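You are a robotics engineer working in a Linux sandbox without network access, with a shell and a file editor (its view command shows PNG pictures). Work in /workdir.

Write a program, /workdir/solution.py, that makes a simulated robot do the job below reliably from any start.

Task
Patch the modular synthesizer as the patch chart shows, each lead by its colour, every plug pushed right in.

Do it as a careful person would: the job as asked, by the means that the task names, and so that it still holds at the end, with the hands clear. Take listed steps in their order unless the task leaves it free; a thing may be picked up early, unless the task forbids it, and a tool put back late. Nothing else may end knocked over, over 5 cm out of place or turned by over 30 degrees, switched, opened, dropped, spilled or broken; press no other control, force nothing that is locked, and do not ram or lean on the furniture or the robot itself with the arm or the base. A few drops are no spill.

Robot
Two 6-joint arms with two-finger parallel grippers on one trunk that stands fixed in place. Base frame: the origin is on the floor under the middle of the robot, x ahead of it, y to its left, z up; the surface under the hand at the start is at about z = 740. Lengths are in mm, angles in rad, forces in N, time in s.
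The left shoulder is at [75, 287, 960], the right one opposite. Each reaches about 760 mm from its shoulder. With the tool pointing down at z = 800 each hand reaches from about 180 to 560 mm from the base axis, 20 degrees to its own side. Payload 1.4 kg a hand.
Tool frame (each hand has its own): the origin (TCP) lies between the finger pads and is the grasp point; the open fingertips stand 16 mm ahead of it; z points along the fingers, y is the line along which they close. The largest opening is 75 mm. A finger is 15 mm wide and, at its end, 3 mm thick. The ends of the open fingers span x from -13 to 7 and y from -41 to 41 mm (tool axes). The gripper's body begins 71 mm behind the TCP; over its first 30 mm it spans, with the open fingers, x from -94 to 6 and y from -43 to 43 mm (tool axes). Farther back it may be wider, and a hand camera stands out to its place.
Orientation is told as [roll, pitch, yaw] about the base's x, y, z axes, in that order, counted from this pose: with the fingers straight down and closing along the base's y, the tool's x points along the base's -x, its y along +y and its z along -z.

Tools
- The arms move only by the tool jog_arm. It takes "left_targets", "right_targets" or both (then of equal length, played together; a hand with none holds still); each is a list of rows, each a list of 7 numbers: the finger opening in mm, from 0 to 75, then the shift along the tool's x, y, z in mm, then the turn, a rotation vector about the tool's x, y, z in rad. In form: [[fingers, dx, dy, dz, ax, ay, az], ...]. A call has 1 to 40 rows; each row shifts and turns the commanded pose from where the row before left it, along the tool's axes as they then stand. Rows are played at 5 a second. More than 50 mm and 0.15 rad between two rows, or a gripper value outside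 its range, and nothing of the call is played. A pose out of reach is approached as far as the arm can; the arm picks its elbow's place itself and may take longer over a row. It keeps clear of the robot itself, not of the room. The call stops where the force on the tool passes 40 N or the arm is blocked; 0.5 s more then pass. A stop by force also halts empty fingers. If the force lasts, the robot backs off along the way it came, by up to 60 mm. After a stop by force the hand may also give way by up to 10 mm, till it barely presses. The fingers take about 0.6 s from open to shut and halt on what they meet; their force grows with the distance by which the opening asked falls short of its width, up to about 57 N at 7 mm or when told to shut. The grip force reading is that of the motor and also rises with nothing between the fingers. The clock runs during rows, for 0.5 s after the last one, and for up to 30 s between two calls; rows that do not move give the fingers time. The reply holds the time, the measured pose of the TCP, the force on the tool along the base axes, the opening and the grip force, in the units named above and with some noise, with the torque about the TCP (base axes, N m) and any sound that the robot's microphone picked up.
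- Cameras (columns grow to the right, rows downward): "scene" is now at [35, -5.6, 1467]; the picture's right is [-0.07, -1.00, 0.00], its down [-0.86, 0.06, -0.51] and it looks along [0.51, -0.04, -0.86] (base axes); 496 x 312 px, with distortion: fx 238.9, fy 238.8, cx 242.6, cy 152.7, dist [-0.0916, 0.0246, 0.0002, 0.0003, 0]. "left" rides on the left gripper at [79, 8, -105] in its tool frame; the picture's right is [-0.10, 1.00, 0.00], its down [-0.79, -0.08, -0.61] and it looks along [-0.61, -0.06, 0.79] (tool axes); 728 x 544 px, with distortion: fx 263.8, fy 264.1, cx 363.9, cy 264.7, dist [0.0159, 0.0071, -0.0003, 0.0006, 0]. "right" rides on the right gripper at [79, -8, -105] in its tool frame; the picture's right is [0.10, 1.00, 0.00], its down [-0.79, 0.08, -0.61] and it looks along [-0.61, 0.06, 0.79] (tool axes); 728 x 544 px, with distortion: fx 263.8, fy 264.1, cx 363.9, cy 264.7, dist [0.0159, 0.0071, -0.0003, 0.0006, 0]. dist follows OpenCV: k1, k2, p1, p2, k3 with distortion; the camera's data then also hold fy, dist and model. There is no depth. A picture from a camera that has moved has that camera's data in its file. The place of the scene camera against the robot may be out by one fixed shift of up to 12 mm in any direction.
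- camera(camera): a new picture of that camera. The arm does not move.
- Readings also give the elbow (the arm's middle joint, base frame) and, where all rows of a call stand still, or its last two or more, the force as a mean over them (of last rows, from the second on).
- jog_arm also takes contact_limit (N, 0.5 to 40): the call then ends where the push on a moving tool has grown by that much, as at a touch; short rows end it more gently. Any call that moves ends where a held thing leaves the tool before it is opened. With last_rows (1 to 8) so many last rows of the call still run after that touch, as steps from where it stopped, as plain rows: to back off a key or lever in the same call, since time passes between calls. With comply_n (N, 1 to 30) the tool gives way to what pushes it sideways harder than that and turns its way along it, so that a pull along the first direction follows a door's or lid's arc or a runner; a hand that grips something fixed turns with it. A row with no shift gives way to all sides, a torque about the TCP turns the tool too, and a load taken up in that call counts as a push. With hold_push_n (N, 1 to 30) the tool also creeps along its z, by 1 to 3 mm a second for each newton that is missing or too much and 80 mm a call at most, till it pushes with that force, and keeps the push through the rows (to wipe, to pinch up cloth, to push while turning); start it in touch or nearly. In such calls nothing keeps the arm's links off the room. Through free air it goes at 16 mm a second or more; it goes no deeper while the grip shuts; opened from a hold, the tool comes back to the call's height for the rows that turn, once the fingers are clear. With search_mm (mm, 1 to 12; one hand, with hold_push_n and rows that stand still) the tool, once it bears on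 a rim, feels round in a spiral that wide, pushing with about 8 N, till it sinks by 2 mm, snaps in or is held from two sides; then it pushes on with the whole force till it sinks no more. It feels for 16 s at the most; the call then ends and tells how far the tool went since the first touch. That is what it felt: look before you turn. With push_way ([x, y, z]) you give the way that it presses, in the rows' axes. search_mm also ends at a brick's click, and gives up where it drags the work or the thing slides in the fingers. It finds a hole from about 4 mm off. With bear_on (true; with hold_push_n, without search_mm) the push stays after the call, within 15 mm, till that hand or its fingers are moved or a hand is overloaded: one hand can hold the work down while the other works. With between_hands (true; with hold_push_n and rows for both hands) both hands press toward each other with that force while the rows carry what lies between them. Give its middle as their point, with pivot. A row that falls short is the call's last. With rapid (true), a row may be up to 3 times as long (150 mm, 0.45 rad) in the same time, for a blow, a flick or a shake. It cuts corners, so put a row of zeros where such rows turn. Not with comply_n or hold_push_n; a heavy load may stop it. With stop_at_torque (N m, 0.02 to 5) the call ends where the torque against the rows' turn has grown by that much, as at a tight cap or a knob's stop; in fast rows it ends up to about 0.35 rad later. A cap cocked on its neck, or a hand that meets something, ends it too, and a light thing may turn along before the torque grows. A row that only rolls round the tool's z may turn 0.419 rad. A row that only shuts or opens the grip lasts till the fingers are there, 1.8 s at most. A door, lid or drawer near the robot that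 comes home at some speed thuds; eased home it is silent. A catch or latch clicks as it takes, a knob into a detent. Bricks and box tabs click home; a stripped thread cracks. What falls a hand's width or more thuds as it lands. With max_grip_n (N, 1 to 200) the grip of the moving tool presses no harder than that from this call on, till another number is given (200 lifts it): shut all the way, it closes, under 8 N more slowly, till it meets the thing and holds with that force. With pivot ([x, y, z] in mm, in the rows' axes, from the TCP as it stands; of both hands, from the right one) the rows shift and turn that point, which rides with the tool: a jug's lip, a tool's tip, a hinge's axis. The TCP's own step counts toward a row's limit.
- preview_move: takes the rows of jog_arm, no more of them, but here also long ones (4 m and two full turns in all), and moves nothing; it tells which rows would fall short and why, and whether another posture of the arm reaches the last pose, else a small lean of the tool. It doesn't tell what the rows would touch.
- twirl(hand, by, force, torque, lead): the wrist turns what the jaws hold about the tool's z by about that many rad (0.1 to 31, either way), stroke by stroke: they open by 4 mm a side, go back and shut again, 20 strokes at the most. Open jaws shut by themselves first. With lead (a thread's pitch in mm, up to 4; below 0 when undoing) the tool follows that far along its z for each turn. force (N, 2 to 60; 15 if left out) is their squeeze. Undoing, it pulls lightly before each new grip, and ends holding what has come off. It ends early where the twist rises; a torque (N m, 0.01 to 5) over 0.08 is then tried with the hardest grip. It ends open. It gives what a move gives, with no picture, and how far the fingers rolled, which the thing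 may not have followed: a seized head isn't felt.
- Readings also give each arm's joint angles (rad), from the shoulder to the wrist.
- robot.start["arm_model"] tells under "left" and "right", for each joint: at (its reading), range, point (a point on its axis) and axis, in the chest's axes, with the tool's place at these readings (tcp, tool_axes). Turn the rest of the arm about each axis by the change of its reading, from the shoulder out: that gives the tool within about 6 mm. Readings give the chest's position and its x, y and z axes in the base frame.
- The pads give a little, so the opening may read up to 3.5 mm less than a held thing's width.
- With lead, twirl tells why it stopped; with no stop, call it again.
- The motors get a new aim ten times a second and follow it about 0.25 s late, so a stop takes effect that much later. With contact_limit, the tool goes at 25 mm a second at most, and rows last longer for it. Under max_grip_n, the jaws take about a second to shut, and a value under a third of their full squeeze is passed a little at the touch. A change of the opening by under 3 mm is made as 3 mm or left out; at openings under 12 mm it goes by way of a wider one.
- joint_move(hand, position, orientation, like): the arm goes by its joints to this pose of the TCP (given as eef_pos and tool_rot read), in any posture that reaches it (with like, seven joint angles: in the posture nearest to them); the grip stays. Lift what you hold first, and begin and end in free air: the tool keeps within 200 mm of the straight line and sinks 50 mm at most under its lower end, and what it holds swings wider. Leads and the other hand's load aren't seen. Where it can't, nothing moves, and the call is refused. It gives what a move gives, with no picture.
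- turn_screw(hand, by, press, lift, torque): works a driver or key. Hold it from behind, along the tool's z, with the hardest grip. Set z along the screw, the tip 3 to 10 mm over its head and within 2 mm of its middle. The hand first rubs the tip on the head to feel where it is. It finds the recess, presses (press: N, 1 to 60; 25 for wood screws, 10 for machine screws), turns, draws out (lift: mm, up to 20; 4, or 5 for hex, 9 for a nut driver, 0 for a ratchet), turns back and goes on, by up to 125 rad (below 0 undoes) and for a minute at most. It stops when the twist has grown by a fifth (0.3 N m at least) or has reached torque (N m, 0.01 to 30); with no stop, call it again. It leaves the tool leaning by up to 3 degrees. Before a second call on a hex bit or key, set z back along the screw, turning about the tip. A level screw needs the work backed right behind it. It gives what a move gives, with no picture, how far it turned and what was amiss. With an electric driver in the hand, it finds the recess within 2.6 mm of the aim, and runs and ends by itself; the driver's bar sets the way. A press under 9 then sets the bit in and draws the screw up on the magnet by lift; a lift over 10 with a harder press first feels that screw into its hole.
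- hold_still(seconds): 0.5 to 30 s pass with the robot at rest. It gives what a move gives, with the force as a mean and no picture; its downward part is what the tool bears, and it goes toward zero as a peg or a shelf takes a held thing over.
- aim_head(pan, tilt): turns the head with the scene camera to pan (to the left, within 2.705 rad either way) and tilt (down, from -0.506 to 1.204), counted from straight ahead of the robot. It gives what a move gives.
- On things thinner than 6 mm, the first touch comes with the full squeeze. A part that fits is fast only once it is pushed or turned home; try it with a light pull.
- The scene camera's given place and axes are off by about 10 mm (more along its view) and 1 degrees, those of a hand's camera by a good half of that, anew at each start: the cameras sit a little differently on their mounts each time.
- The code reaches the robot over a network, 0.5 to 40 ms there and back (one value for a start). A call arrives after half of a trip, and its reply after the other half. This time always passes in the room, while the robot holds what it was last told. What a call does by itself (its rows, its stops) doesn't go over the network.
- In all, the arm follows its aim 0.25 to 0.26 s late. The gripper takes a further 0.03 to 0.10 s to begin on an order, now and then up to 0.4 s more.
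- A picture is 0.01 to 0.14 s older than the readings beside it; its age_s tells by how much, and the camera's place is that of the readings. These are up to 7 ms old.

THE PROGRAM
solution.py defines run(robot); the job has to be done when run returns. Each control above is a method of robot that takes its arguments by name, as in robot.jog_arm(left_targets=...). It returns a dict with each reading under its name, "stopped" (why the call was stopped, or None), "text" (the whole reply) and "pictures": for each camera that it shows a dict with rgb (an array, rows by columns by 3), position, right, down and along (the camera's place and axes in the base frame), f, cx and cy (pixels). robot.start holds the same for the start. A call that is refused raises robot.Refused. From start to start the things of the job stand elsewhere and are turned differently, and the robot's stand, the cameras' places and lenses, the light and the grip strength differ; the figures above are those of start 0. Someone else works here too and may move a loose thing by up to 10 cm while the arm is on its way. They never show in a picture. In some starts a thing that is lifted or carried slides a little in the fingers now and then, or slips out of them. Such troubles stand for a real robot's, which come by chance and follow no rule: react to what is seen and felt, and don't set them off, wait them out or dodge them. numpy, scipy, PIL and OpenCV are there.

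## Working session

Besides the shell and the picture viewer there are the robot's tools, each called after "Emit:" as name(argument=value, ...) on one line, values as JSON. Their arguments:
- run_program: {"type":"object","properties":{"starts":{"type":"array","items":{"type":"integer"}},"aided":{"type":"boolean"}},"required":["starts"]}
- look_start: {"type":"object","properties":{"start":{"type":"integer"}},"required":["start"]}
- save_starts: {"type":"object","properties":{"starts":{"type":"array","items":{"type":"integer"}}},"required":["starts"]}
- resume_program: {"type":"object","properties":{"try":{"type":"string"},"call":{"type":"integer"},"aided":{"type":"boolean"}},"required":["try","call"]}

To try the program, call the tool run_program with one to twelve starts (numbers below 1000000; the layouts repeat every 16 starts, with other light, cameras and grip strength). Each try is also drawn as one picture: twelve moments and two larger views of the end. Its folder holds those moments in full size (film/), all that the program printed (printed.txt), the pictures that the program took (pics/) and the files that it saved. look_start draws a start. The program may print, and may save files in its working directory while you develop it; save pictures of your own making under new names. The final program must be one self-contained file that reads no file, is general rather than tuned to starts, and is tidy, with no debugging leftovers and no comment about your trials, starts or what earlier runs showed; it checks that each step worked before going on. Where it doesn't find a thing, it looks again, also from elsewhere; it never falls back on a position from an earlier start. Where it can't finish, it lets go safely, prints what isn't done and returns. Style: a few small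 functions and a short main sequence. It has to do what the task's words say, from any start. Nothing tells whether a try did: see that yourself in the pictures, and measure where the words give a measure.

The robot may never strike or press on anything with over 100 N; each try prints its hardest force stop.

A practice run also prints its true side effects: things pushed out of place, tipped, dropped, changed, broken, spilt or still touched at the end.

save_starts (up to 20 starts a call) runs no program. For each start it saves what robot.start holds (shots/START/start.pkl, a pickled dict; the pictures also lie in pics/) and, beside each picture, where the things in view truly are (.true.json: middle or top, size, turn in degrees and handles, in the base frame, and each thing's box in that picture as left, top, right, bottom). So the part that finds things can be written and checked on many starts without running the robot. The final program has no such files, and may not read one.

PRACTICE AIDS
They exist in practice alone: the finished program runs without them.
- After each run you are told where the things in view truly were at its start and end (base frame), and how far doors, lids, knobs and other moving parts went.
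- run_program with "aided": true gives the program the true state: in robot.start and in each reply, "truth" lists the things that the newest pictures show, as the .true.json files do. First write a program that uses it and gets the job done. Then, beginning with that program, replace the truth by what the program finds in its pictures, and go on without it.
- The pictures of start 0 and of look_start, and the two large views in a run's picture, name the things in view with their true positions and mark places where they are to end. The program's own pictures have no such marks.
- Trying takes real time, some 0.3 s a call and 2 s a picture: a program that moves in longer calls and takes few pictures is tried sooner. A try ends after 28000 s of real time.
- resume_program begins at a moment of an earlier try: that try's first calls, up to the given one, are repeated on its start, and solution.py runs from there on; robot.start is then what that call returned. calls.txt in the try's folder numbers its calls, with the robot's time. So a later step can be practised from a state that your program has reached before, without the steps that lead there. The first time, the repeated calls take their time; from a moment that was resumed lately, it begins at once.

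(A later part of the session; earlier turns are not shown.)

View /workdir/v/a.png

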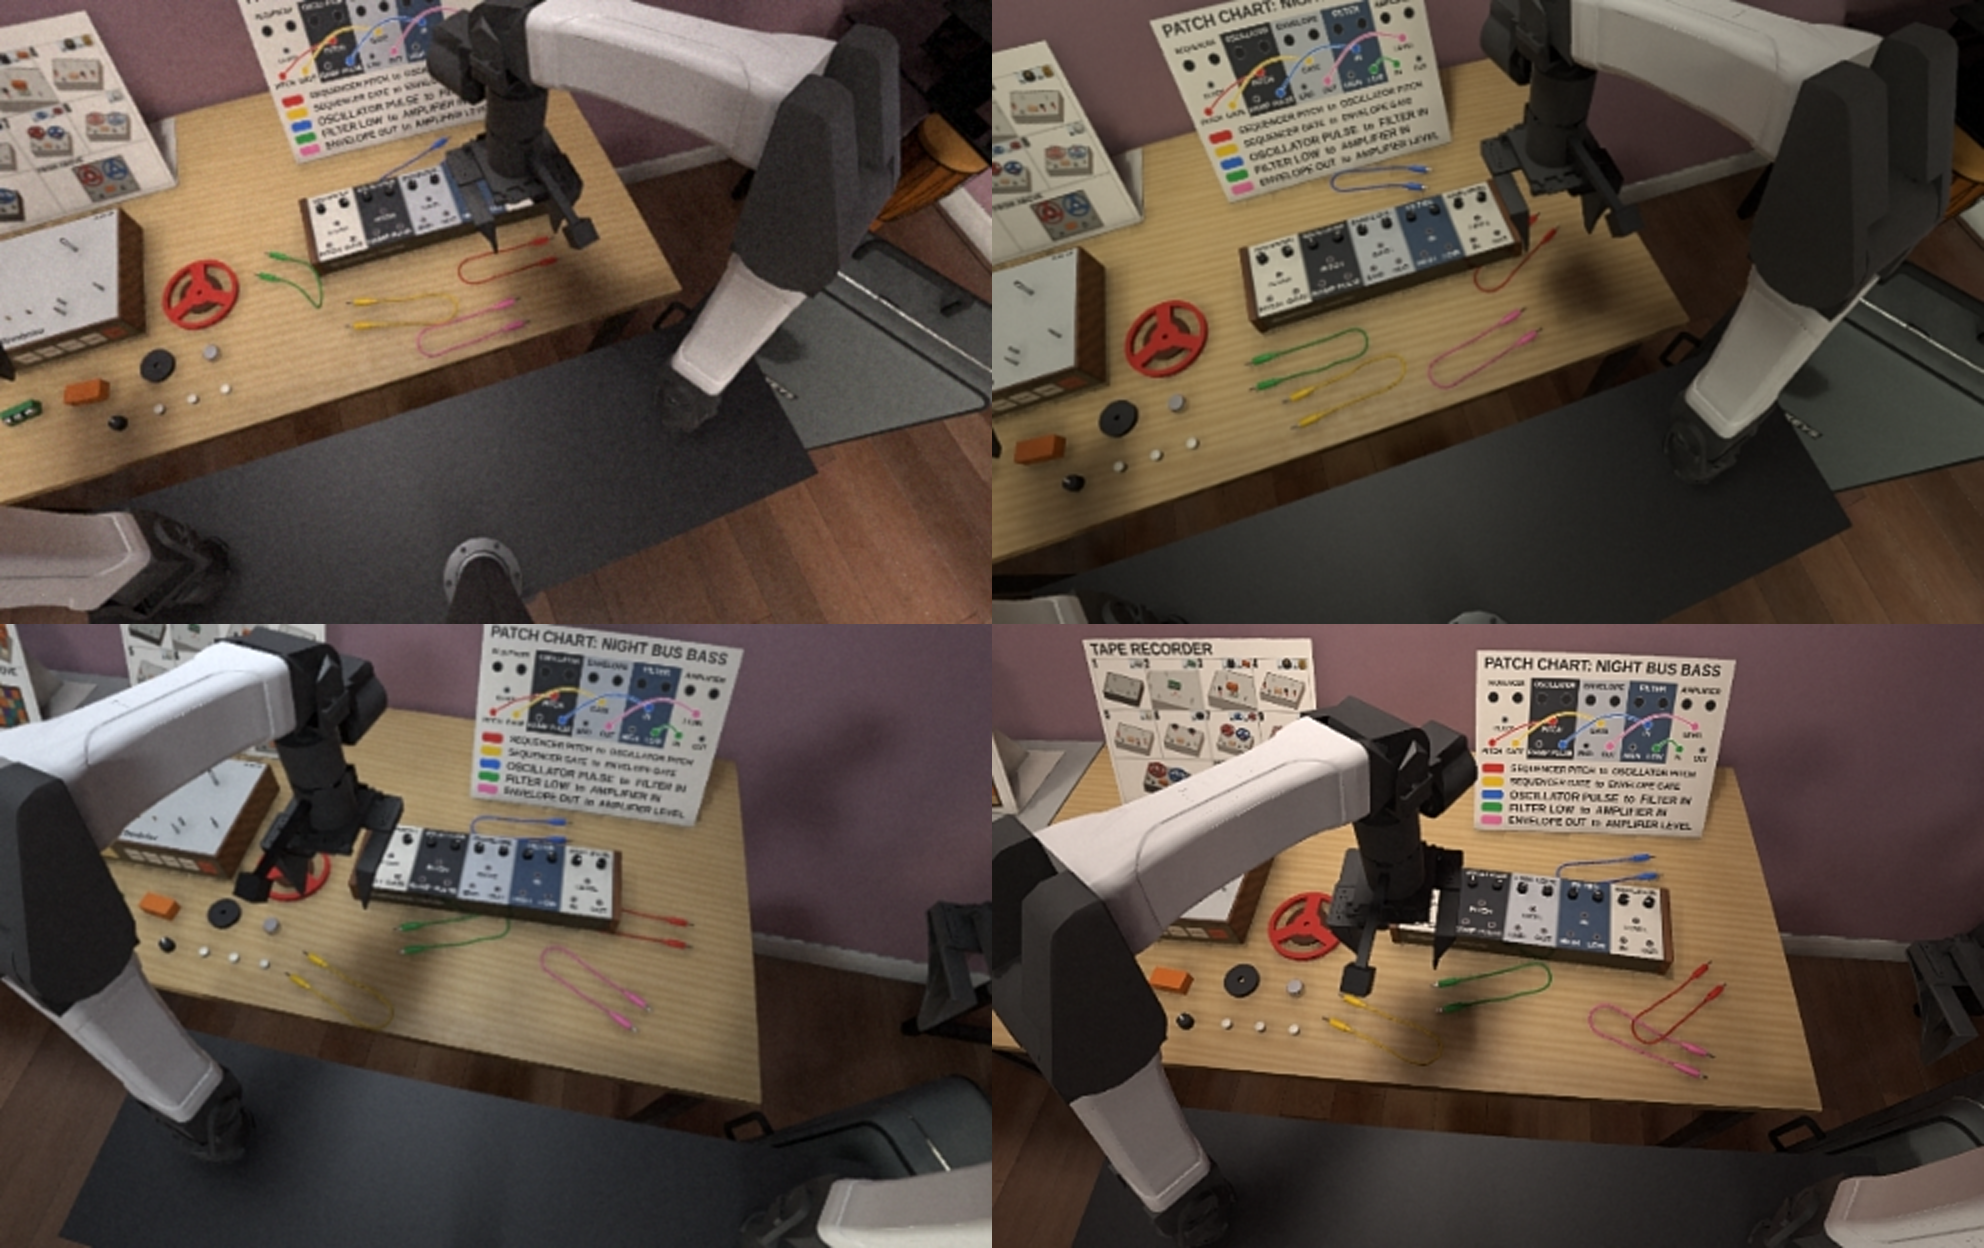

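```bash
mkdir -p /workdir/dev; cd /workdir; cat > dev/kin.py <<'EOF'
import numpy as np
from scipy.spatial.transform import Rotation as Rot
DOWN = np.diag([-1.0, 1.0, -1.0])
def unit(v):
    v=np.asarray(v,float); return v/np.linalg.norm(v)
def pose(R,p):
    T=np.eye(4); T[:3,:3]=R; T[:3,3]=p; return T
def inv(T):
    return pose(T[:3,:3].T,-T[:3,:3].T@T[:3,3])
def rot(v): return Rot.from_rotvec(v).as_matrix()
def rotvec(R): return Rot.from_matrix(R).as_rotvec()
def read_pose(r,h):
    return pose(Rot.from_euler('xyz',r[h+'_tool_rot']).as_matrix()@DOWN, r[h+'_eef_pos'])
def cam_pose(p):
    R=np.array([p['right'],p['down'],p['along']]).T
    u,_,vt=np.linalg.svd(R)
    return pose(u@vt,p['position'])
class Kin:
    def __init__(s,start,h):
        m=start['arm_model'][h]; idx=[0,1,3,4,5,6]
        s.at=np.array(m['at'])[idx]; s.rng=np.array(m['range'])[idx]
        c=np.array(start['chest position'])
        s.pt=np.array(m['point'])[idx]+c; s.ax=np.array([unit(a) for a in np.array(m['axis'])[idx]])
        u,_,vt=np.linalg.svd(np.array(m['tool_axes']).T)
        s.T0=pose(u@vt,np.array(m['tcp'])+c)
        s.K=[np.array([[0,-a[2],a[1]],[a[2],0,-a[0]],[-a[1],a[0],0]]) for a in s.ax]
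    def chain(s,q):
        R=np.eye(3);t=np.zeros(3);P=[];A=[]
        for i in range(6):
            P.append(R@s.pt[i]+t);A.append(R@s.ax[i])
            d=q[i]-s.at[i];K=s.K[i]
            Ri=np.eye(3)+np.sin(d)*K+(1-np.cos(d))*K@K
            t=t+R@(s.pt[i]-Ri@s.pt[i]);R=R@Ri
        return pose(R,t)@s.T0,np.array(P),np.array(A)
    def fk(s,q): return s.chain(q)[0]
    def ik(s,T,q,margin=0.03,n=60):
        q=np.array(q,float)
        for _ in range(n):
            F,P,A=s.chain(q)
            e=np.r_[T[:3,3]-F[:3,3],200*rotvec(T[:3,:3]@F[:3,:3].T)]
            if np.linalg.norm(e)<0.05: break
            J=np.vstack([np.cross(A,F[:3,3]-P).T,200*A.T])
            d=np.linalg.solve(J.T@J+25*np.eye(6),J.T@e)
            d*=min(1,0.5/np.abs(d).max())
            q=np.clip(q+d,s.rng[:,0]+margin,s.rng[:,1]-margin)
        return q,np.linalg.norm(e)
def joints(r,h): return np.array(r[h+'_joint angles'])[[0,1,3,4,5,6]]
EOF
python3 - <<'EOF'
import sys; sys.path.insert(0,'dev')
from kin import *
import pickle
np.set_printoptions(precision=3,suppress=True,linewidth=150)
for st in [0,1,14]:
  s=pickle.load(open(f'shots/{st}/start.pkl','rb'))
  for h in ['left','right']:
    k=Kin(s,h)
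    print(h); 
    if st==0: print(k.fk(joints(s,h)),'\n',read_pose(s,h))
    F,P,A=k.chain([0,0,np.pi/2,np.pi/2,np.pi/2,0])
    print(np.c_[P,A]); print(F)
    print('cam in tool',(inv(read_pose(s,h))@cam_pose(s['pictures'][h]))[:3].ravel())
    p=s['pictures'][h]; print(p['f'],p['fy'],p['cx'],p['cy'],p['dist'])
  p=s['pictures']['scene']; print(p['f'],p['fy'],p['cx'],p['cy'],p['dist'],p['position'])
  if st==1: break
EOF
```

```text
left
[[  -1.       0.005    0.007  251.907]
 [   0.005    1.      -0.002  108.724]
 [  -0.007   -0.002   -1.    1028.641]
 [   0.       0.       0.       1.   ]] 
 [[  -1.       0.005    0.007  251.9  ]
 [   0.005    1.      -0.     108.6  ]
 [  -0.007    0.      -1.    1028.2  ]
 [   0.       0.       0.       1.   ]]
[[  60.1    300.1    919.2      0.       0.      -1.   ]
 [  80.138  300.062  960.1      0.       1.       0.   ]
 [  80.064  300.041 1224.079    0.       1.      -0.   ]
 [ 325.093  300.044 1284.141    0.       1.      -0.   ]
 [ 364.592  300.059 1210.14     1.      -0.       0.   ]
 [ 325.053  300.064 1174.84    -0.      -0.       1.   ]]
[[  -1.       0.       0.     281.11 ]
 [   0.       1.       0.     300.053]
 [  -0.       0.      -1.    1043.819]
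 [   0.       0.       0.       1.   ]]
cam in tool [  -0.099   -0.787   -0.609   79.214    0.995   -0.078   -0.061    7.7      0.001   -0.612    0.791 -103.957]
263.8 264.1 363.9 264.7 [ 0.016  0.007 -0.     0.001  0.   ]
right
[[  -1.      -0.005   -0.015  300.729]
 [  -0.005    1.      -0.004 -137.193]
 [   0.015   -0.004   -1.     977.974]
 [   0.       0.       0.       1.   ]] 
 [[  -1.      -0.005   -0.016  300.6  ]
 [  -0.005    1.      -0.003 -137.5  ]
 [   0.016   -0.003   -1.     978.1  ]
 [   0.       0.       0.       1.   ]]
[[  60.1   -299.9    919.2      0.       0.       1.   ]
 [  80.119 -299.921  960.1      0.       1.       0.   ]
 [  80.121 -299.848 1224.126    0.       1.       0.   ]
 [ 325.094 -299.91  1284.072    0.       1.      -0.   ]
 [ 364.634 -299.954 1210.057   -1.       0.       0.   ]
 [ 325.083 -299.898 1174.759   -0.       0.      -1.   ]]
[[  -1.      -0.      -0.     281.111]
 [  -0.       1.       0.    -299.891]
 [   0.       0.      -1.    1043.793]
 [   0.       0.       0.       1.   ]]
cam in tool [   0.097   -0.786   -0.61    79.52     0.995    0.078    0.058   -6.925    0.002   -0.613    0.79  -104.721]
263.8 264.1 363.9 264.7 [ 0.016  0.007 -0.     0.001  0.   ]
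238.9 238.8 242.6 152.7 [-0.092  0.025  0.     0.     0.   ] [  35.    -5.6 1467. ]
left
[[  60.2    300.1    919.1      0.       0.      -1.   ]
 [  80.19   300.127  960.      -0.       1.       0.   ]
 [  80.138  300.051 1224.045   -0.       1.      -0.   ]
 [ 325.214  300.134 1284.003   -0.       1.       0.   ]
 [ 364.725  300.098 1209.974    1.       0.      -0.   ]
 [ 325.21   300.106 1174.699    0.      -0.       1.   ]]
[[  -1.      -0.      -0.     281.175]
 [  -0.       1.       0.     300.087]
 [   0.       0.      -1.    1043.702]
 [   0.       0.       0.       1.   ]]
cam in tool [  -0.096   -0.787   -0.61    78.987    0.995   -0.077   -0.059    7.609   -0.001   -0.613    0.79  -104.216]
263.8 264.1 363.9 264.7 [ 0.016  0.007 -0.     0.001  0.   ]
right
[[  60.2   -299.9    919.1      0.       0.       1.   ]
 [  80.235 -299.913  960.       0.       1.       0.   ]
 [  80.18  -299.878 1224.029    0.       1.       0.   ]
 [ 325.2   -299.933 1283.979    0.       1.      -0.   ]
 [ 364.679 -299.914 1210.009   -1.       0.       0.   ]
 [ 325.172 -299.885 1174.677   -0.      -0.      -1.   ]]
[[  -1.       0.      -0.     281.162]
 [   0.       1.      -0.    -299.94 ]
 [   0.      -0.      -1.    1043.744]
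 [   0.       0.       0.       1.   ]]
cam in tool [   0.098   -0.787   -0.609   78.684    0.995    0.077    0.06    -7.671   -0.001   -0.612    0.791 -104.697]
263.8 264.1 363.9 264.7 [ 0.016  0.007 -0.     0.001  0.   ]
239.4 239.3 242.6 152.7 [-0.092  0.025  0.     0.     0.   ] [  21.1  -22.7 1458.5]
```

```bash
cd /workdir; cp dev/kin.py /tmp/k.py; cat /tmp/k.py > solution.py; cat >> solution.py <<'EOF'
import pickle, os, time
np.set_printoptions(precision=2,suppress=True,linewidth=150)
LOG=[]
def rows_to(T0,T1,g,step=40,ang=0.12):
    n=int(max(1,np.ceil(np.linalg.norm(T1[:3,3]-T0[:3,3])/step),np.ceil(np.linalg.norm(rotvec(T0[:3,:3].T@T1[:3,:3]))/ang)))
    w=rotvec(T0[:3,:3].T@T1[:3,:3]); rows=[]; prev=T0
    for i in range(1,n+1):
        T=pose(T0[:3,:3]@rot(w*i/n),T0[:3,3]+(T1[:3,3]-T0[:3,3])*i/n)
        D=inv(prev)@T; rows.append([float(g),*map(float,D[:3,3]),*map(float,rotvec(D[:3,:3]))]); prev=T
    return rows
def tilt(az,t):
    "tool leaning by t so that it points to heading az (deg)"
    return rot([0,0,np.radians(az)])@rot([0,-np.radians(t),0])@DOWN
def run(robot):
    print(os.getcwd(), os.listdir('.'))
    r=robot.start
    cmd={h:read_pose(r,h) for h in ['left','right']}
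    def go(h,T,g=75):
        t=time.time()
        r=robot.jog_arm(**{h+'_targets':rows_to(cmd[h],T,g)}); cmd[h]=T
        M=read_pose(r,h)
        print(h,T[:3,3],'err',M[:3,3]-T[:3,3],np.degrees(rotvec(M[:3,:3]@T[:3,:3].T)),r['stopped'],r[h+'_wrist_force'],list(r['pictures']),r['time_s'],round(time.time()-t,2))
        return r
    def snap(c):
        t=time.time()
        r=robot.camera(camera=c); LOG.append((c,r)); print('snap',c,list(r['pictures']),round(time.time()-t,2)); return r
    r=go('right',pose(tilt(0,0),[300,-450,980]))
    print(r['text'])
    r=robot.aim_head(pan=0.0,tilt=0.95); print(list(r['pictures']))
    r=snap('scene'); print(r['text'])
    for y in [-250,-150,-50]:
        go('right',pose(tilt(0,0),[500,y,850])); snap('right')
    go('right',pose(tilt(0,20),[520,-50,850])); snap('right')
    go('right',pose(tilt(0,60),[490,-50,870]),11); snap('right')
    go('right',pose(tilt(0,60),[490,-50,830]),0); snap('right')
    go('right',pose(tilt(0,0),[420,-100,900])); snap('right')
    go('right',pose(tilt(-90,30),[380,-260,850])); snap('right')
    go('right',pose(tilt(-90,30),[380,-260,780])); snap('right')
    go('right',pose(tilt(0,0),[300,-450,980]))
    for y in [200,100,0]:
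        go('left',pose(tilt(0,0),[500,y,850])); snap('left')
    go('left',pose(tilt(0,50),[620,0,950])); snap('left')
    go('left',pose(tilt(0,70),[560,0,1050])); snap('left')
    pickle.dump(LOG,open('log.pkl','wb'))
EOF
```

```text
(no output)
```

Emit:
run_program(starts=[1], aided=true)

```text
start 1: the program ran to its end; ended at 30 s after 32 calls; force stops 0; side effects: none; picture: runs/003_start1/film.png
truly, at the start (base frame, mm): red patch lead middle [388.0, -167.0, 743.0]; red plug middle [406.0, -262.0, 745.0], turned 178.0 degrees; red plug middle [364.0, -261.0, 745.0], turned 178.0 degrees; yellow patch lead middle [347.0, -24.0, 743.0]; yellow plug middle [348.0, 73.0, 745.0], turned -14.0 degrees; yellow plug middle [389.0, 63.0, 745.0], turned -14.0 degrees; blue patch lead middle [624.0, -79.0, 743.0]; blue plug middle [678.0, -160.0, 745.0], turned -158.0 degrees; blue plug middle [639.0, -175.0, 745.0], turned -158.0 degrees; green patch lead middle [443.0, 138.0, 765.0]; green plug middle [487.0, 208.0, 745.0], turned -32.0 degrees; green plug middle [522.0, 185.0, 745.0], turned -32.0 degrees; pink patch lead middle [288.0, -70.0, 743.0]; pink plug middle [312.0, -164.0, 745.0], turned -177.0 degrees; pink plug middle [270.0, -165.0, 745.0], turned -178.0 degrees; speed knob middle [308.0, 465.0, 748.0], turned -40.0 degrees
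truly, at the end (base frame, mm): red patch lead middle [388.0, -167.0, 743.0]; red plug middle [406.0, -262.0, 745.0], turned 178.0 degrees; red plug middle [364.0, -261.0, 745.0], turned 178.0 degrees; yellow patch lead middle [347.0, -24.0, 743.0]; yellow plug middle [348.0, 73.0, 745.0], turned -14.0 degrees; yellow plug middle [389.0, 63.0, 745.0], turned -14.0 degrees; blue patch lead middle [624.0, -79.0, 743.0]; blue plug middle [678.0, -160.0, 745.0], turned -158.0 degrees; blue plug middle [639.0, -175.0, 745.0], turned -158.0 degrees; green patch lead middle [443.0, 138.0, 765.0]; green plug middle [487.0, 208.0, 745.0], turned -32.0 degrees; green plug middle [522.0, 185.0, 745.0], turned -32.0 degrees; pink patch lead middle [288.0, -70.0, 743.0]; pink plug middle [312.0, -164.0, 745.0], turned -177.0 degrees; pink plug middle [270.0, -165.0, 745.0], turned -178.0 degrees; modular synthesizer middle [521.0, -94.0, 770.0], turned -90.0 degrees
s: [-0.459, 0.112, 0.0, 1.524, 1.499, 1.581, -0.457]
left_elbow: [104.0, 322.1, 1222.1]
right_eef_pos: [298.7, -450.2, 981.5]
right_tool_rot: [-0.01, -0.005, 0.002]
right_wrist_force: [-1.1, 1.4, -0.3]
right_ft_torque: [0.0, -0.03, -0.04]
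right_finger_gap: 74.9
right_gripper_force: 0.0
right_joint angles: [-0.485, 0.173, 0.0, 1.63, 1.328, 1.578, -0.487]
right_elbow: [118.0, -330.0, 1220.1]
right joints allow a turn about the tool's z of: [2.618, -1.571]
chest position: [0.2, 0.1, 960.0]
chest axes: [[1.0, 0.0, 0.0], [0.0, 1.0, 0.0], [0.0, 0.0, 1.0]]
head pan, tilt: [-0.326, 1.148]
[]
snap scene ['scene'] 0.39
taken
right [ 500. -250.  850.] err [ 1.5 -3.   4.1] [ 0.12 -0.63  0.12] None [-4.4, -0.2, -0.6] [] 5.5 0.47
snap right ['right'] 0.66
right [ 500. -150.  850.] err [ 0.9 -0.6  3.1] [ 0.4  -0.52  0.12] None [-4.8, -0.8, 0.2] [] 6.7 0.27
snap right ['right'] 0.55
right [500. -50. 850.] err [ 20.6 -47.5   4.3] [ 2.7  -5.78  0.31] None [-1.8, -1.2, -0.7] [] 7.6 0.23
snap right ['right'] 0.53
right [520. -50. 850.] err [ -3.1 -57.   -8.4] [-0.11  1.61  0.02] None [3.1, 0.7, -0.2] [] 8.7 0.28
snap right ['right'] 0.59
right [490. -50. 870.] err [ -0.1 -55.3  -5.1] [-0.12  0.81 -0.31] None [1.9, 0.6, -0.8] [] 10.4 0.42
snap right ['right'] 0.54
right [490. -50. 830.] err [  0.8 -55.2   6.1] [ 0.5  -0.74 -0.13] None [-0.3, 0.4, 1.3] [] 11.7 0.27
snap right ['right'] 0.51
right [ 420. -100.  900.] err [ -2.3 -55.7   1.5] [-0.12 -0.8  -0.23] None [-3.8, -0.4, -0.1] [] 14.1 0.53
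snap right ['right'] 0.62
right [ 380. -260.  850.] err [ -2.2 -53.1  -3.8] [0.37 0.45 0.53] None [0.9, 0.5, -0.6] [] 17.6 0.74
snap right ['right'] 1.21
right [ 380. -260.  780.] err [  2.5 -53.3   4.8] [ 0.49 -0.85  0.36] None [-0.1, -0.6, 0.8] [] 18.5 0.24
snap right ['right'] 0.6
right [ 300. -450.  980.] err [ -3.2 -54.8  -2.1] [-0.52 -0.52 -0.12] None [-2.2, 1.4, -1.8] [] 21.9 0.65
left [500. 200. 850.] err [-0.1  3.1  4.1] [ 0.   -0.57  0.11] None [-4.2, 1.2, 0.1] [] 24.4 0.61
snap left ['left'] 0.58
left [500. 100. 850.] err [12.7  5.2  4.1] [-1.49 -3.49 -0.05] None [-2.3, 1.3, -0.5] [] 25.5 0.28
snap left ['left'] 0.5
left [500.   0. 850.] err [10.6 93.3  2.4] [-1.83 -3.9  -0.06] None [-0.5, 0.6, 0.1] [] 26.2 0.21
snap left ['left'] 0.5
left [620.   0. 950.] err [-4.  99.  -9.7] [-0.19  1.13  0.3 ] None [0.6, 0.4, 0.0] [] 28.4 0.53
snap left ['left'] 0.61
left [ 560.    0. 1050.] err [-0.9 97.8 -5.4] [-0.04  0.27  0.01] None [2.1, -0.6, 0.2] [] 29.6 0.3
snap left ['left'] 0.48
```

```bash
cd /workdir; ls runs/003_start1 runs/003_start1/pics | head -40; head -30 runs/003_start1/printed.txt; cat runs/003_start1/calls.txt | cut -c1-150 | head -8
cat > dev/mont.py <<'EOF'
import sys,cv2,numpy as np
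def mont(files,out,cols=3,scale=1.0,crop=None,label=True):
    ims=[]
    for f in files:
        a=cv2.imread(f) if isinstance(f,str) else f
        if crop: a=a[crop[1]:crop[3],crop[0]:crop[2]]
        a=cv2.resize(a,None,fx=scale,fy=scale,interpolation=cv2.INTER_CUBIC if scale>1 else cv2.INTER_AREA)
        if label and isinstance(f,str): cv2.putText(a,f.split('/')[-1],(3,14),0,0.5,(0,255,255),1)
        ims.append(a)
    H=max(a.shape[0] for a in ims);W=max(a.shape[1] for a in ims)
    ims=[cv2.copyMakeBorder(a,0,H-a.shape[0],0,W-a.shape[1],0) for a in ims]
    while len(ims)%cols: ims.append(np.zeros_like(ims[0]))
    cv2.imwrite(out,np.vstack([np.hstack(ims[i:i+cols]) for i in range(0,len(ims),cols)]))
if __name__=='__main__':
    import argparse
    p=argparse.ArgumentParser();p.add_argument('files',nargs='+');p.add_argument('-o',default='/workdir/v/a.png');p.add_argument('-c',type=int,default=2);p.add_argument('-s',type=float,default=1);p.add_argument('--crop',type=int,nargs=4)
    a=p.parse_args();mont(a.files,a.o,a.c,a.s,a.crop)
EOF
python3 dev/mont.py $(ls runs/003_start1/pics/*right.png | sed -n '3,8p') -c 2
```

```text
runs/003_start1:
calls.txt
film
film.png
log.pkl
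pics
printed.txt
solution.py

runs/003_start1/pics:
000_left.json
000_left.png
000_right.json
000_right.png
000_scene.json
000_scene.png
003_scene.json
003_scene.png
005_right.json
005_right.png
007_right.json
007_right.png
009_right.json
009_right.png
012_right.json
012_right.png
014_right.json
014_right.png
016_right.json
016_right.png
019_right.json
019_right.png
021_right.json
021_right.png
023_right.json
023_right.png
027_left.json
027_left.png
029_left.json
029_left.png
/workdir/runs/003_start1 ['.link', 'solution.py', 'printed.txt', 'pics']
right [ 300. -450.  980.] err [-1.3 -0.2  1.5] [-0.57 -0.29  0.11] None [-1.1, 1.4, -0.3] [] 2.2 0.5
time_s: 2.2
left_eef_pos: [283.2, 434.4, 1025.8]
left_tool_rot: [0.012, 0.0, 0.002]
left_wrist_force: [-0.8, -0.5, -0.7]
left_ft_torque: [0.02, -0.01, -0.02]
left_finger_gap: 74.9
left_gripper_force: 0.1
left_joint angles: [-0.459, 0.112, 0.0, 1.524, 1.499, 1.581, -0.457]
left_elbow: [104.0, 322.1, 1222.1]
right_eef_pos: [298.7, -450.2, 981.5]
right_tool_rot: [-0.01, -0.005, 0.002]
right_wrist_force: [-1.1, 1.4, -0.3]
right_ft_torque: [0.0, -0.03, -0.04]
right_finger_gap: 74.9
right_gripper_force: 0.0
right_joint angles: [-0.485, 0.173, 0.0, 1.63, 1.328, 1.578, -0.487]
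right_elbow: [118.0, -330.0, 1220.1]
right joints allow a turn about the tool's z of: [2.618, -1.571]
chest position: [0.2, 0.1, 960.0]
chest axes: [[1.0, 0.0, 0.0], [0.0, 1.0, 0.0], [0.0, 0.0, 1.0]]
head pan, tilt: [-0.326, 1.148]
[]
snap scene ['scene'] 0.39
taken
right [ 500. -250.  850.] err [ 1.5 -3.   4.1] [ 0.12 -0.63  0.12] None [-4.4, -0.2, -0.6] [] 5.5 0.47
snap right ['right'] 0.66
right [ 500. -150.  850.] err [ 0.9 -0.6  3.1] [ 0.4  -0.52  0.12] None [-4.8, -0.8, 0.2] [] 6.7 0.27
snap right ['right'] 0.55
1 2.2 s jog_arm
2 3.4 s aim_head
3 3.4 s camera
4 5.5 s jog_arm
5 5.5 s camera
6 6.7 s jog_arm
7 6.7 s camera
8 7.6 s jog_arm
```

View /workdir/v/a.png

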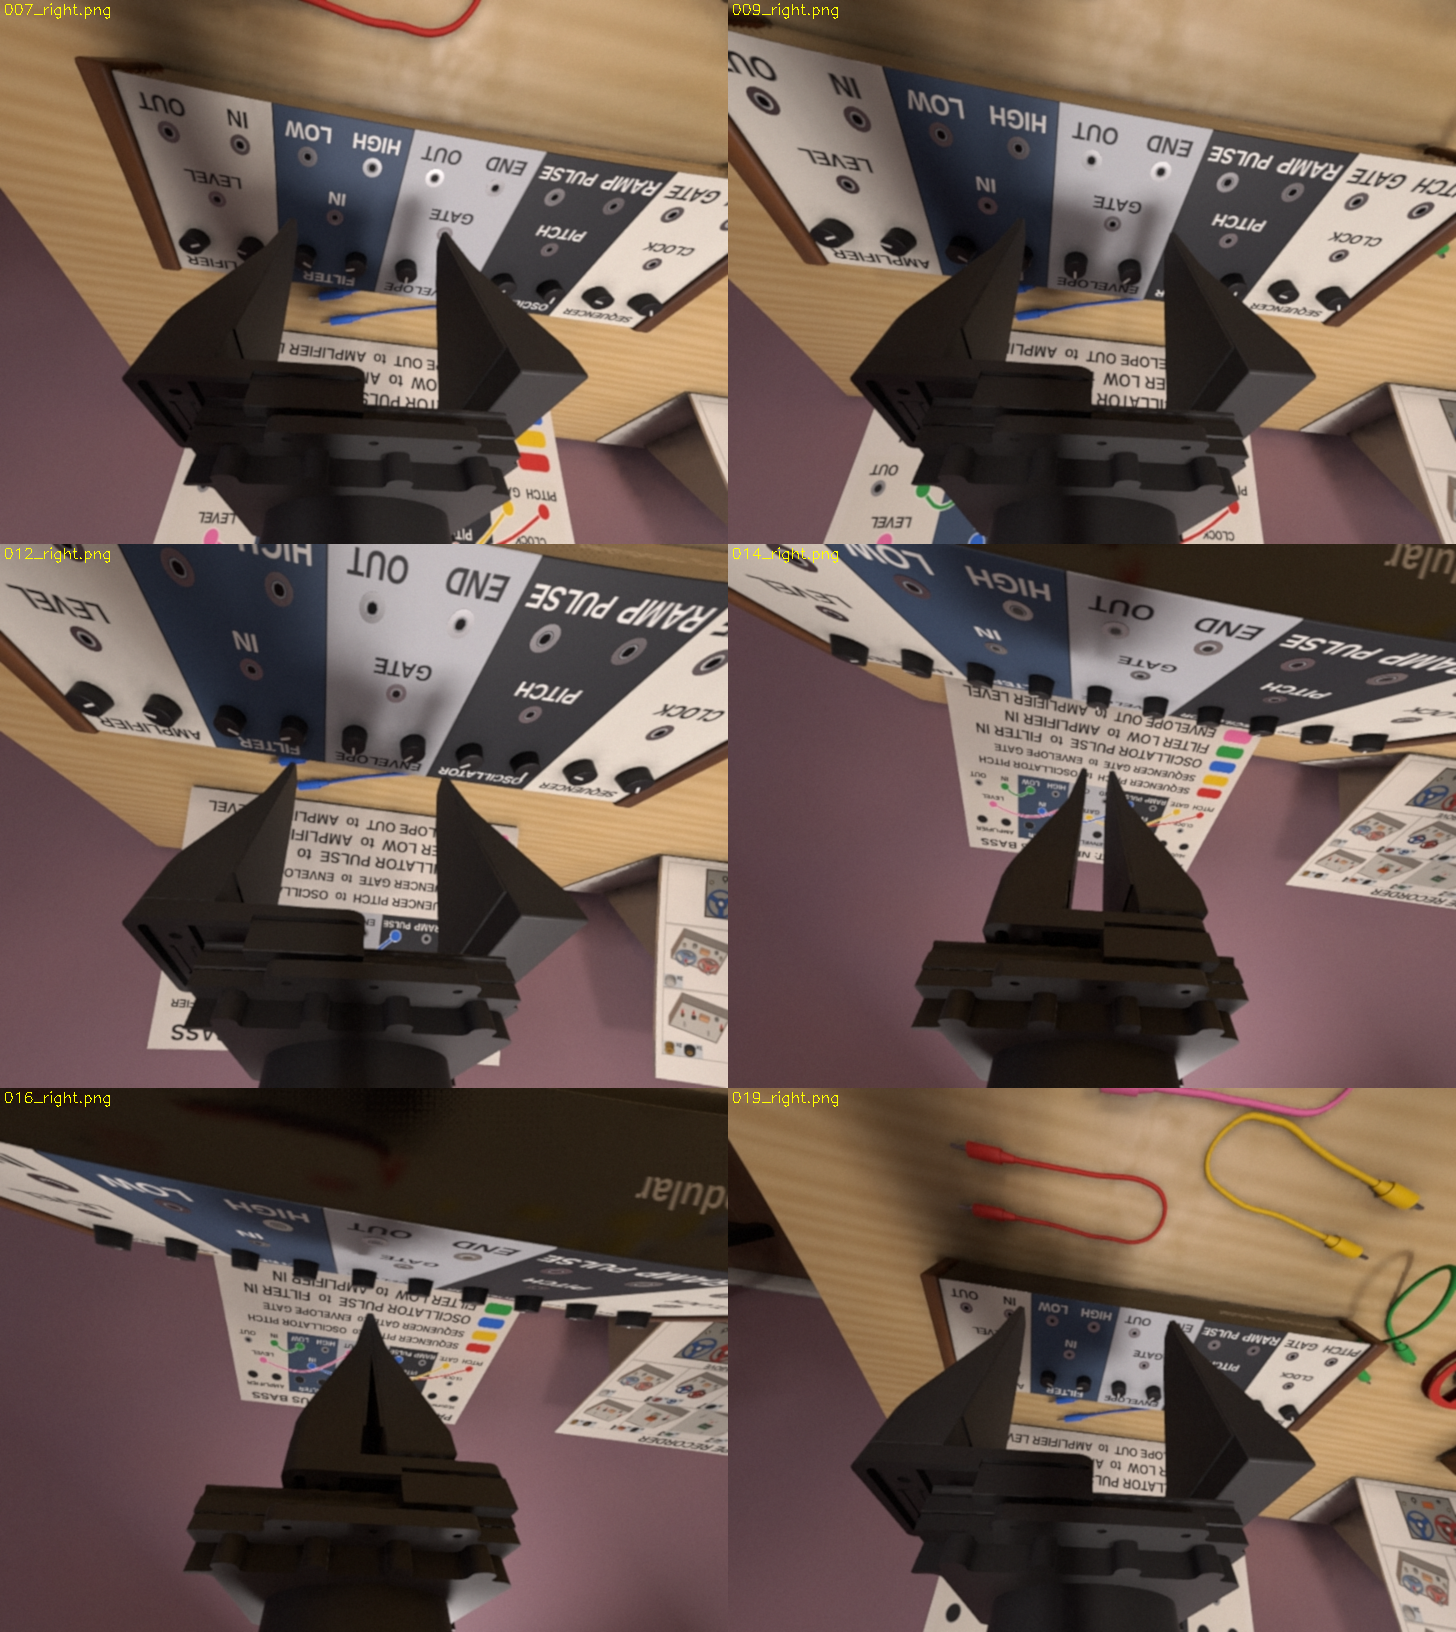

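```bash
cd /workdir; python3 dev/mont.py runs/003_start1/pics/02[13]_right.png $(ls runs/003_start1/pics/*left.png | sed -n '2p;6p') -c 2
```

```text
(no output)
```

View /workdir/v/a.png

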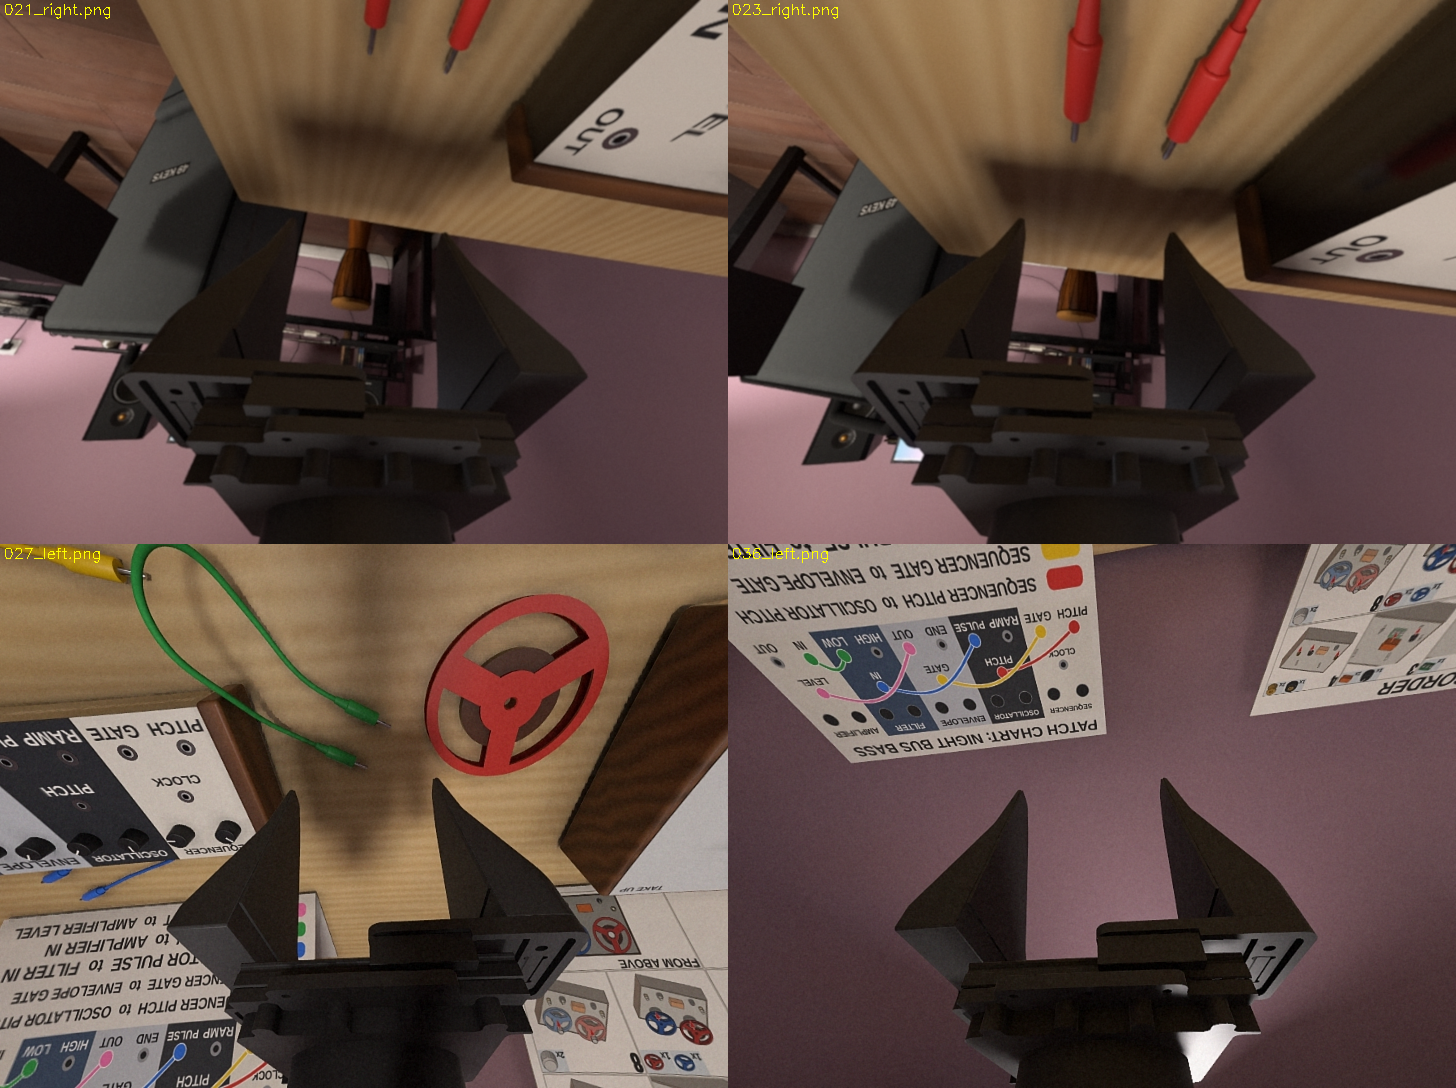

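View /workdir/runs/003_start1/film.png

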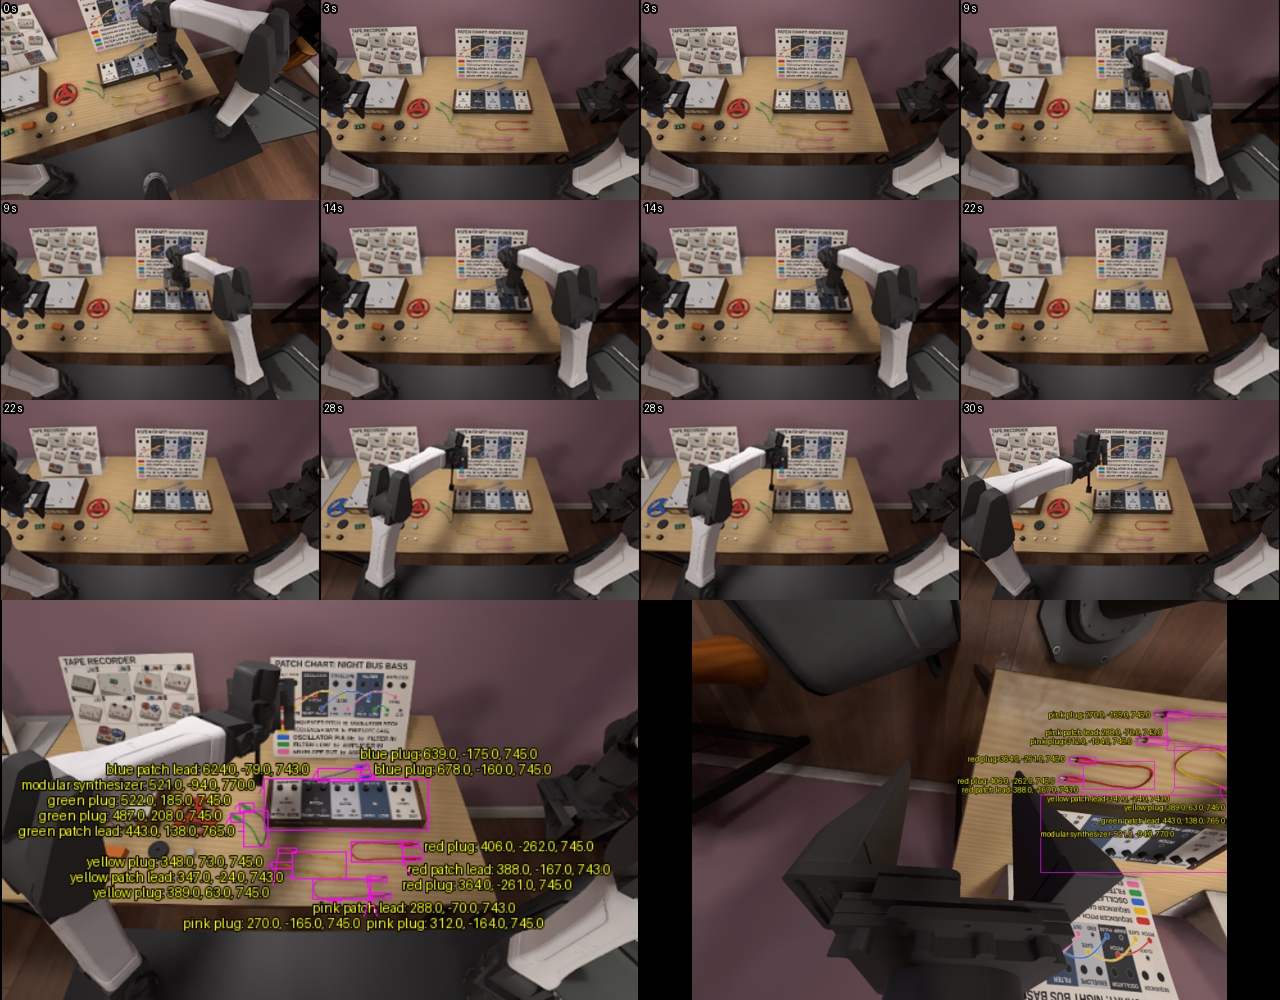

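```bash
cd /workdir; cat > dev/m1.py <<'EOF'
import sys; sys.path.insert(0,'dev')
from kin import *
import pickle,cv2
from scipy.optimize import least_squares
np.set_printoptions(precision=3,suppress=True,linewidth=150)
L=pickle.load(open('runs/003_start1/log.pkl','rb'))
print(L[2][1].keys())
def K(p): return np.array([[p['f'],0,p['cx']],[0,p['fy'],p['cy']],[0,0,1]])
def proj(p,C,X):
    Xc=(X-C[:3,3])@C[:3,:3]
    return cv2.projectPoints(Xc,np.zeros(3),np.zeros(3),K(p),np.array(p['dist'],float))[0][:,0]
def jacks(w,d,e):
    # panel frame: x away from robot, y left, origin front row middle
    return np.array([v for m in range(5) for v in [(0,(2-m)*w+d,0),(0,(2-m)*w-d,0),(e,(2-m)*w,0)]],float)
obs={2:{13:(168,131),12:(240,145),10:(307,157),9:(372,167),7:(435,178),6:(495,188),4:(554,197),3:(614,206),1:(672,215),14:(217,199),11:(335,217),5:(549,249),2:(652,263)},
 3:{13:(35,100),12:(129,119),10:(212,135),9:(291,148),7:(364,161),6:(433,172),4:(499,183),3:(564,192),1:(628,202),0:(693,211),14:(120,184),11:(259,206),8:(384,224),5:(500,241),2:(612,256)},
 4:{10:(178,23),9:(278,46),7:(372,64),6:(461,80),4:(545,95),3:(629,107),1:(711,118),14:(86,94),11:(251,125),8:(396,149),5:(530,170),2:(660,188)}}
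def refine(img,uv):
    g=img.astype(float).mean(2); g=cv2.GaussianBlur(g,(0,0),1.0)
    u,v=map(int,uv); w=g[v-3:v+4,u-3:u+4]; dv,du=np.unravel_index(w.argmin(),w.shape); u+=du-3; v+=dv-3
    w=g[v-4:v+5,u-4:u+5]; t=w.min()+0.5*(np.percentile(w,70)-w.min()); m=np.clip(t-w,0,None); yy,xx=np.mgrid[-4:5,-4:5]
    return u+(m*xx).sum()/m.sum(),v+(m*yy).sum()/m.sum()
for i in obs:
    for j in obs[i]: obs[i][j]=refine(L[i][1]['pictures']['right']['rgb'],obs[i][j])
S=pose(np.eye(3),[485,-94,786])
def camk(i,x): 
    C=inv(S)@cam_pose(L[i][1]['pictures']['right']); return pose(rot(x[:3])@C[:3,:3],C[:3,3]+x[3:6])
def res(x):
    J=jacks(80,x[0],x[1]); out=[]
    for n,i in enumerate(obs):
        p=L[i][1]['pictures']['right']
        out.append((proj(p,camk(i,x[2+6*n:8+6*n]),J[list(obs[i])])-np.array(list(obs[i].values()))).ravel())
    return np.concatenate(out)
r=least_squares(res,np.r_[20,35,np.zeros(18)],loss='soft_l1',f_scale=0.5)
print(r.x[:2],np.sqrt((r.fun**2).mean())); print(r.x[2:].reshape(-1,6)*[57.3,57.3,57.3,1,1,1])
outs=[]
for n,i in enumerate(obs):
    p=L[i][1]['pictures']['right']; C=camk(i,r.x[2+6*n:8+6*n])
    ys=np.arange(230,-230,-0.25); xs=np.arange(120,-50,-0.25)
    X=np.stack([*np.meshgrid(xs,ys,indexing='ij'),np.zeros((len(xs),len(ys)))],-1).reshape(-1,3)
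    uv=proj(p,C,X).reshape(len(xs),len(ys),2).astype(np.float32)
    o=cv2.remap(p['rgb'][...,::-1],uv,None,cv2.INTER_CUBIC)
    for y in range(-220,221,20): cv2.line(o,(int((230-y)*4),0),(int((230-y)*4),15),(0,255,255)); cv2.putText(o,str(y),(int((230-y)*4)-10,28),0,0.4,(0,255,255))
    for x in range(-40,121,10): cv2.line(o,(0,int((120-x)*4)),(15,int((120-x)*4)),(0,255,255)); cv2.putText(o,str(x),(18,int((120-x)*4)+4),0,0.4,(0,255,255))
    outs.append(o)
cv2.imwrite('v/a.png',np.vstack(outs[1:]))
EOF
python3 dev/m1.py
```

```text
dict_keys(['stopped', 'text', 'taken', 'truth', 'pictures'])
[19.977 37.948] 0.17083426825227274
[[ -1.917   0.805   3.137  13.221  -3.532  -3.733]
 [ -3.532   3.85    2.86    4.058  -8.567 -13.828]
 [ -1.743  -1.661   2.256  24.241  -0.661   6.695]]
```

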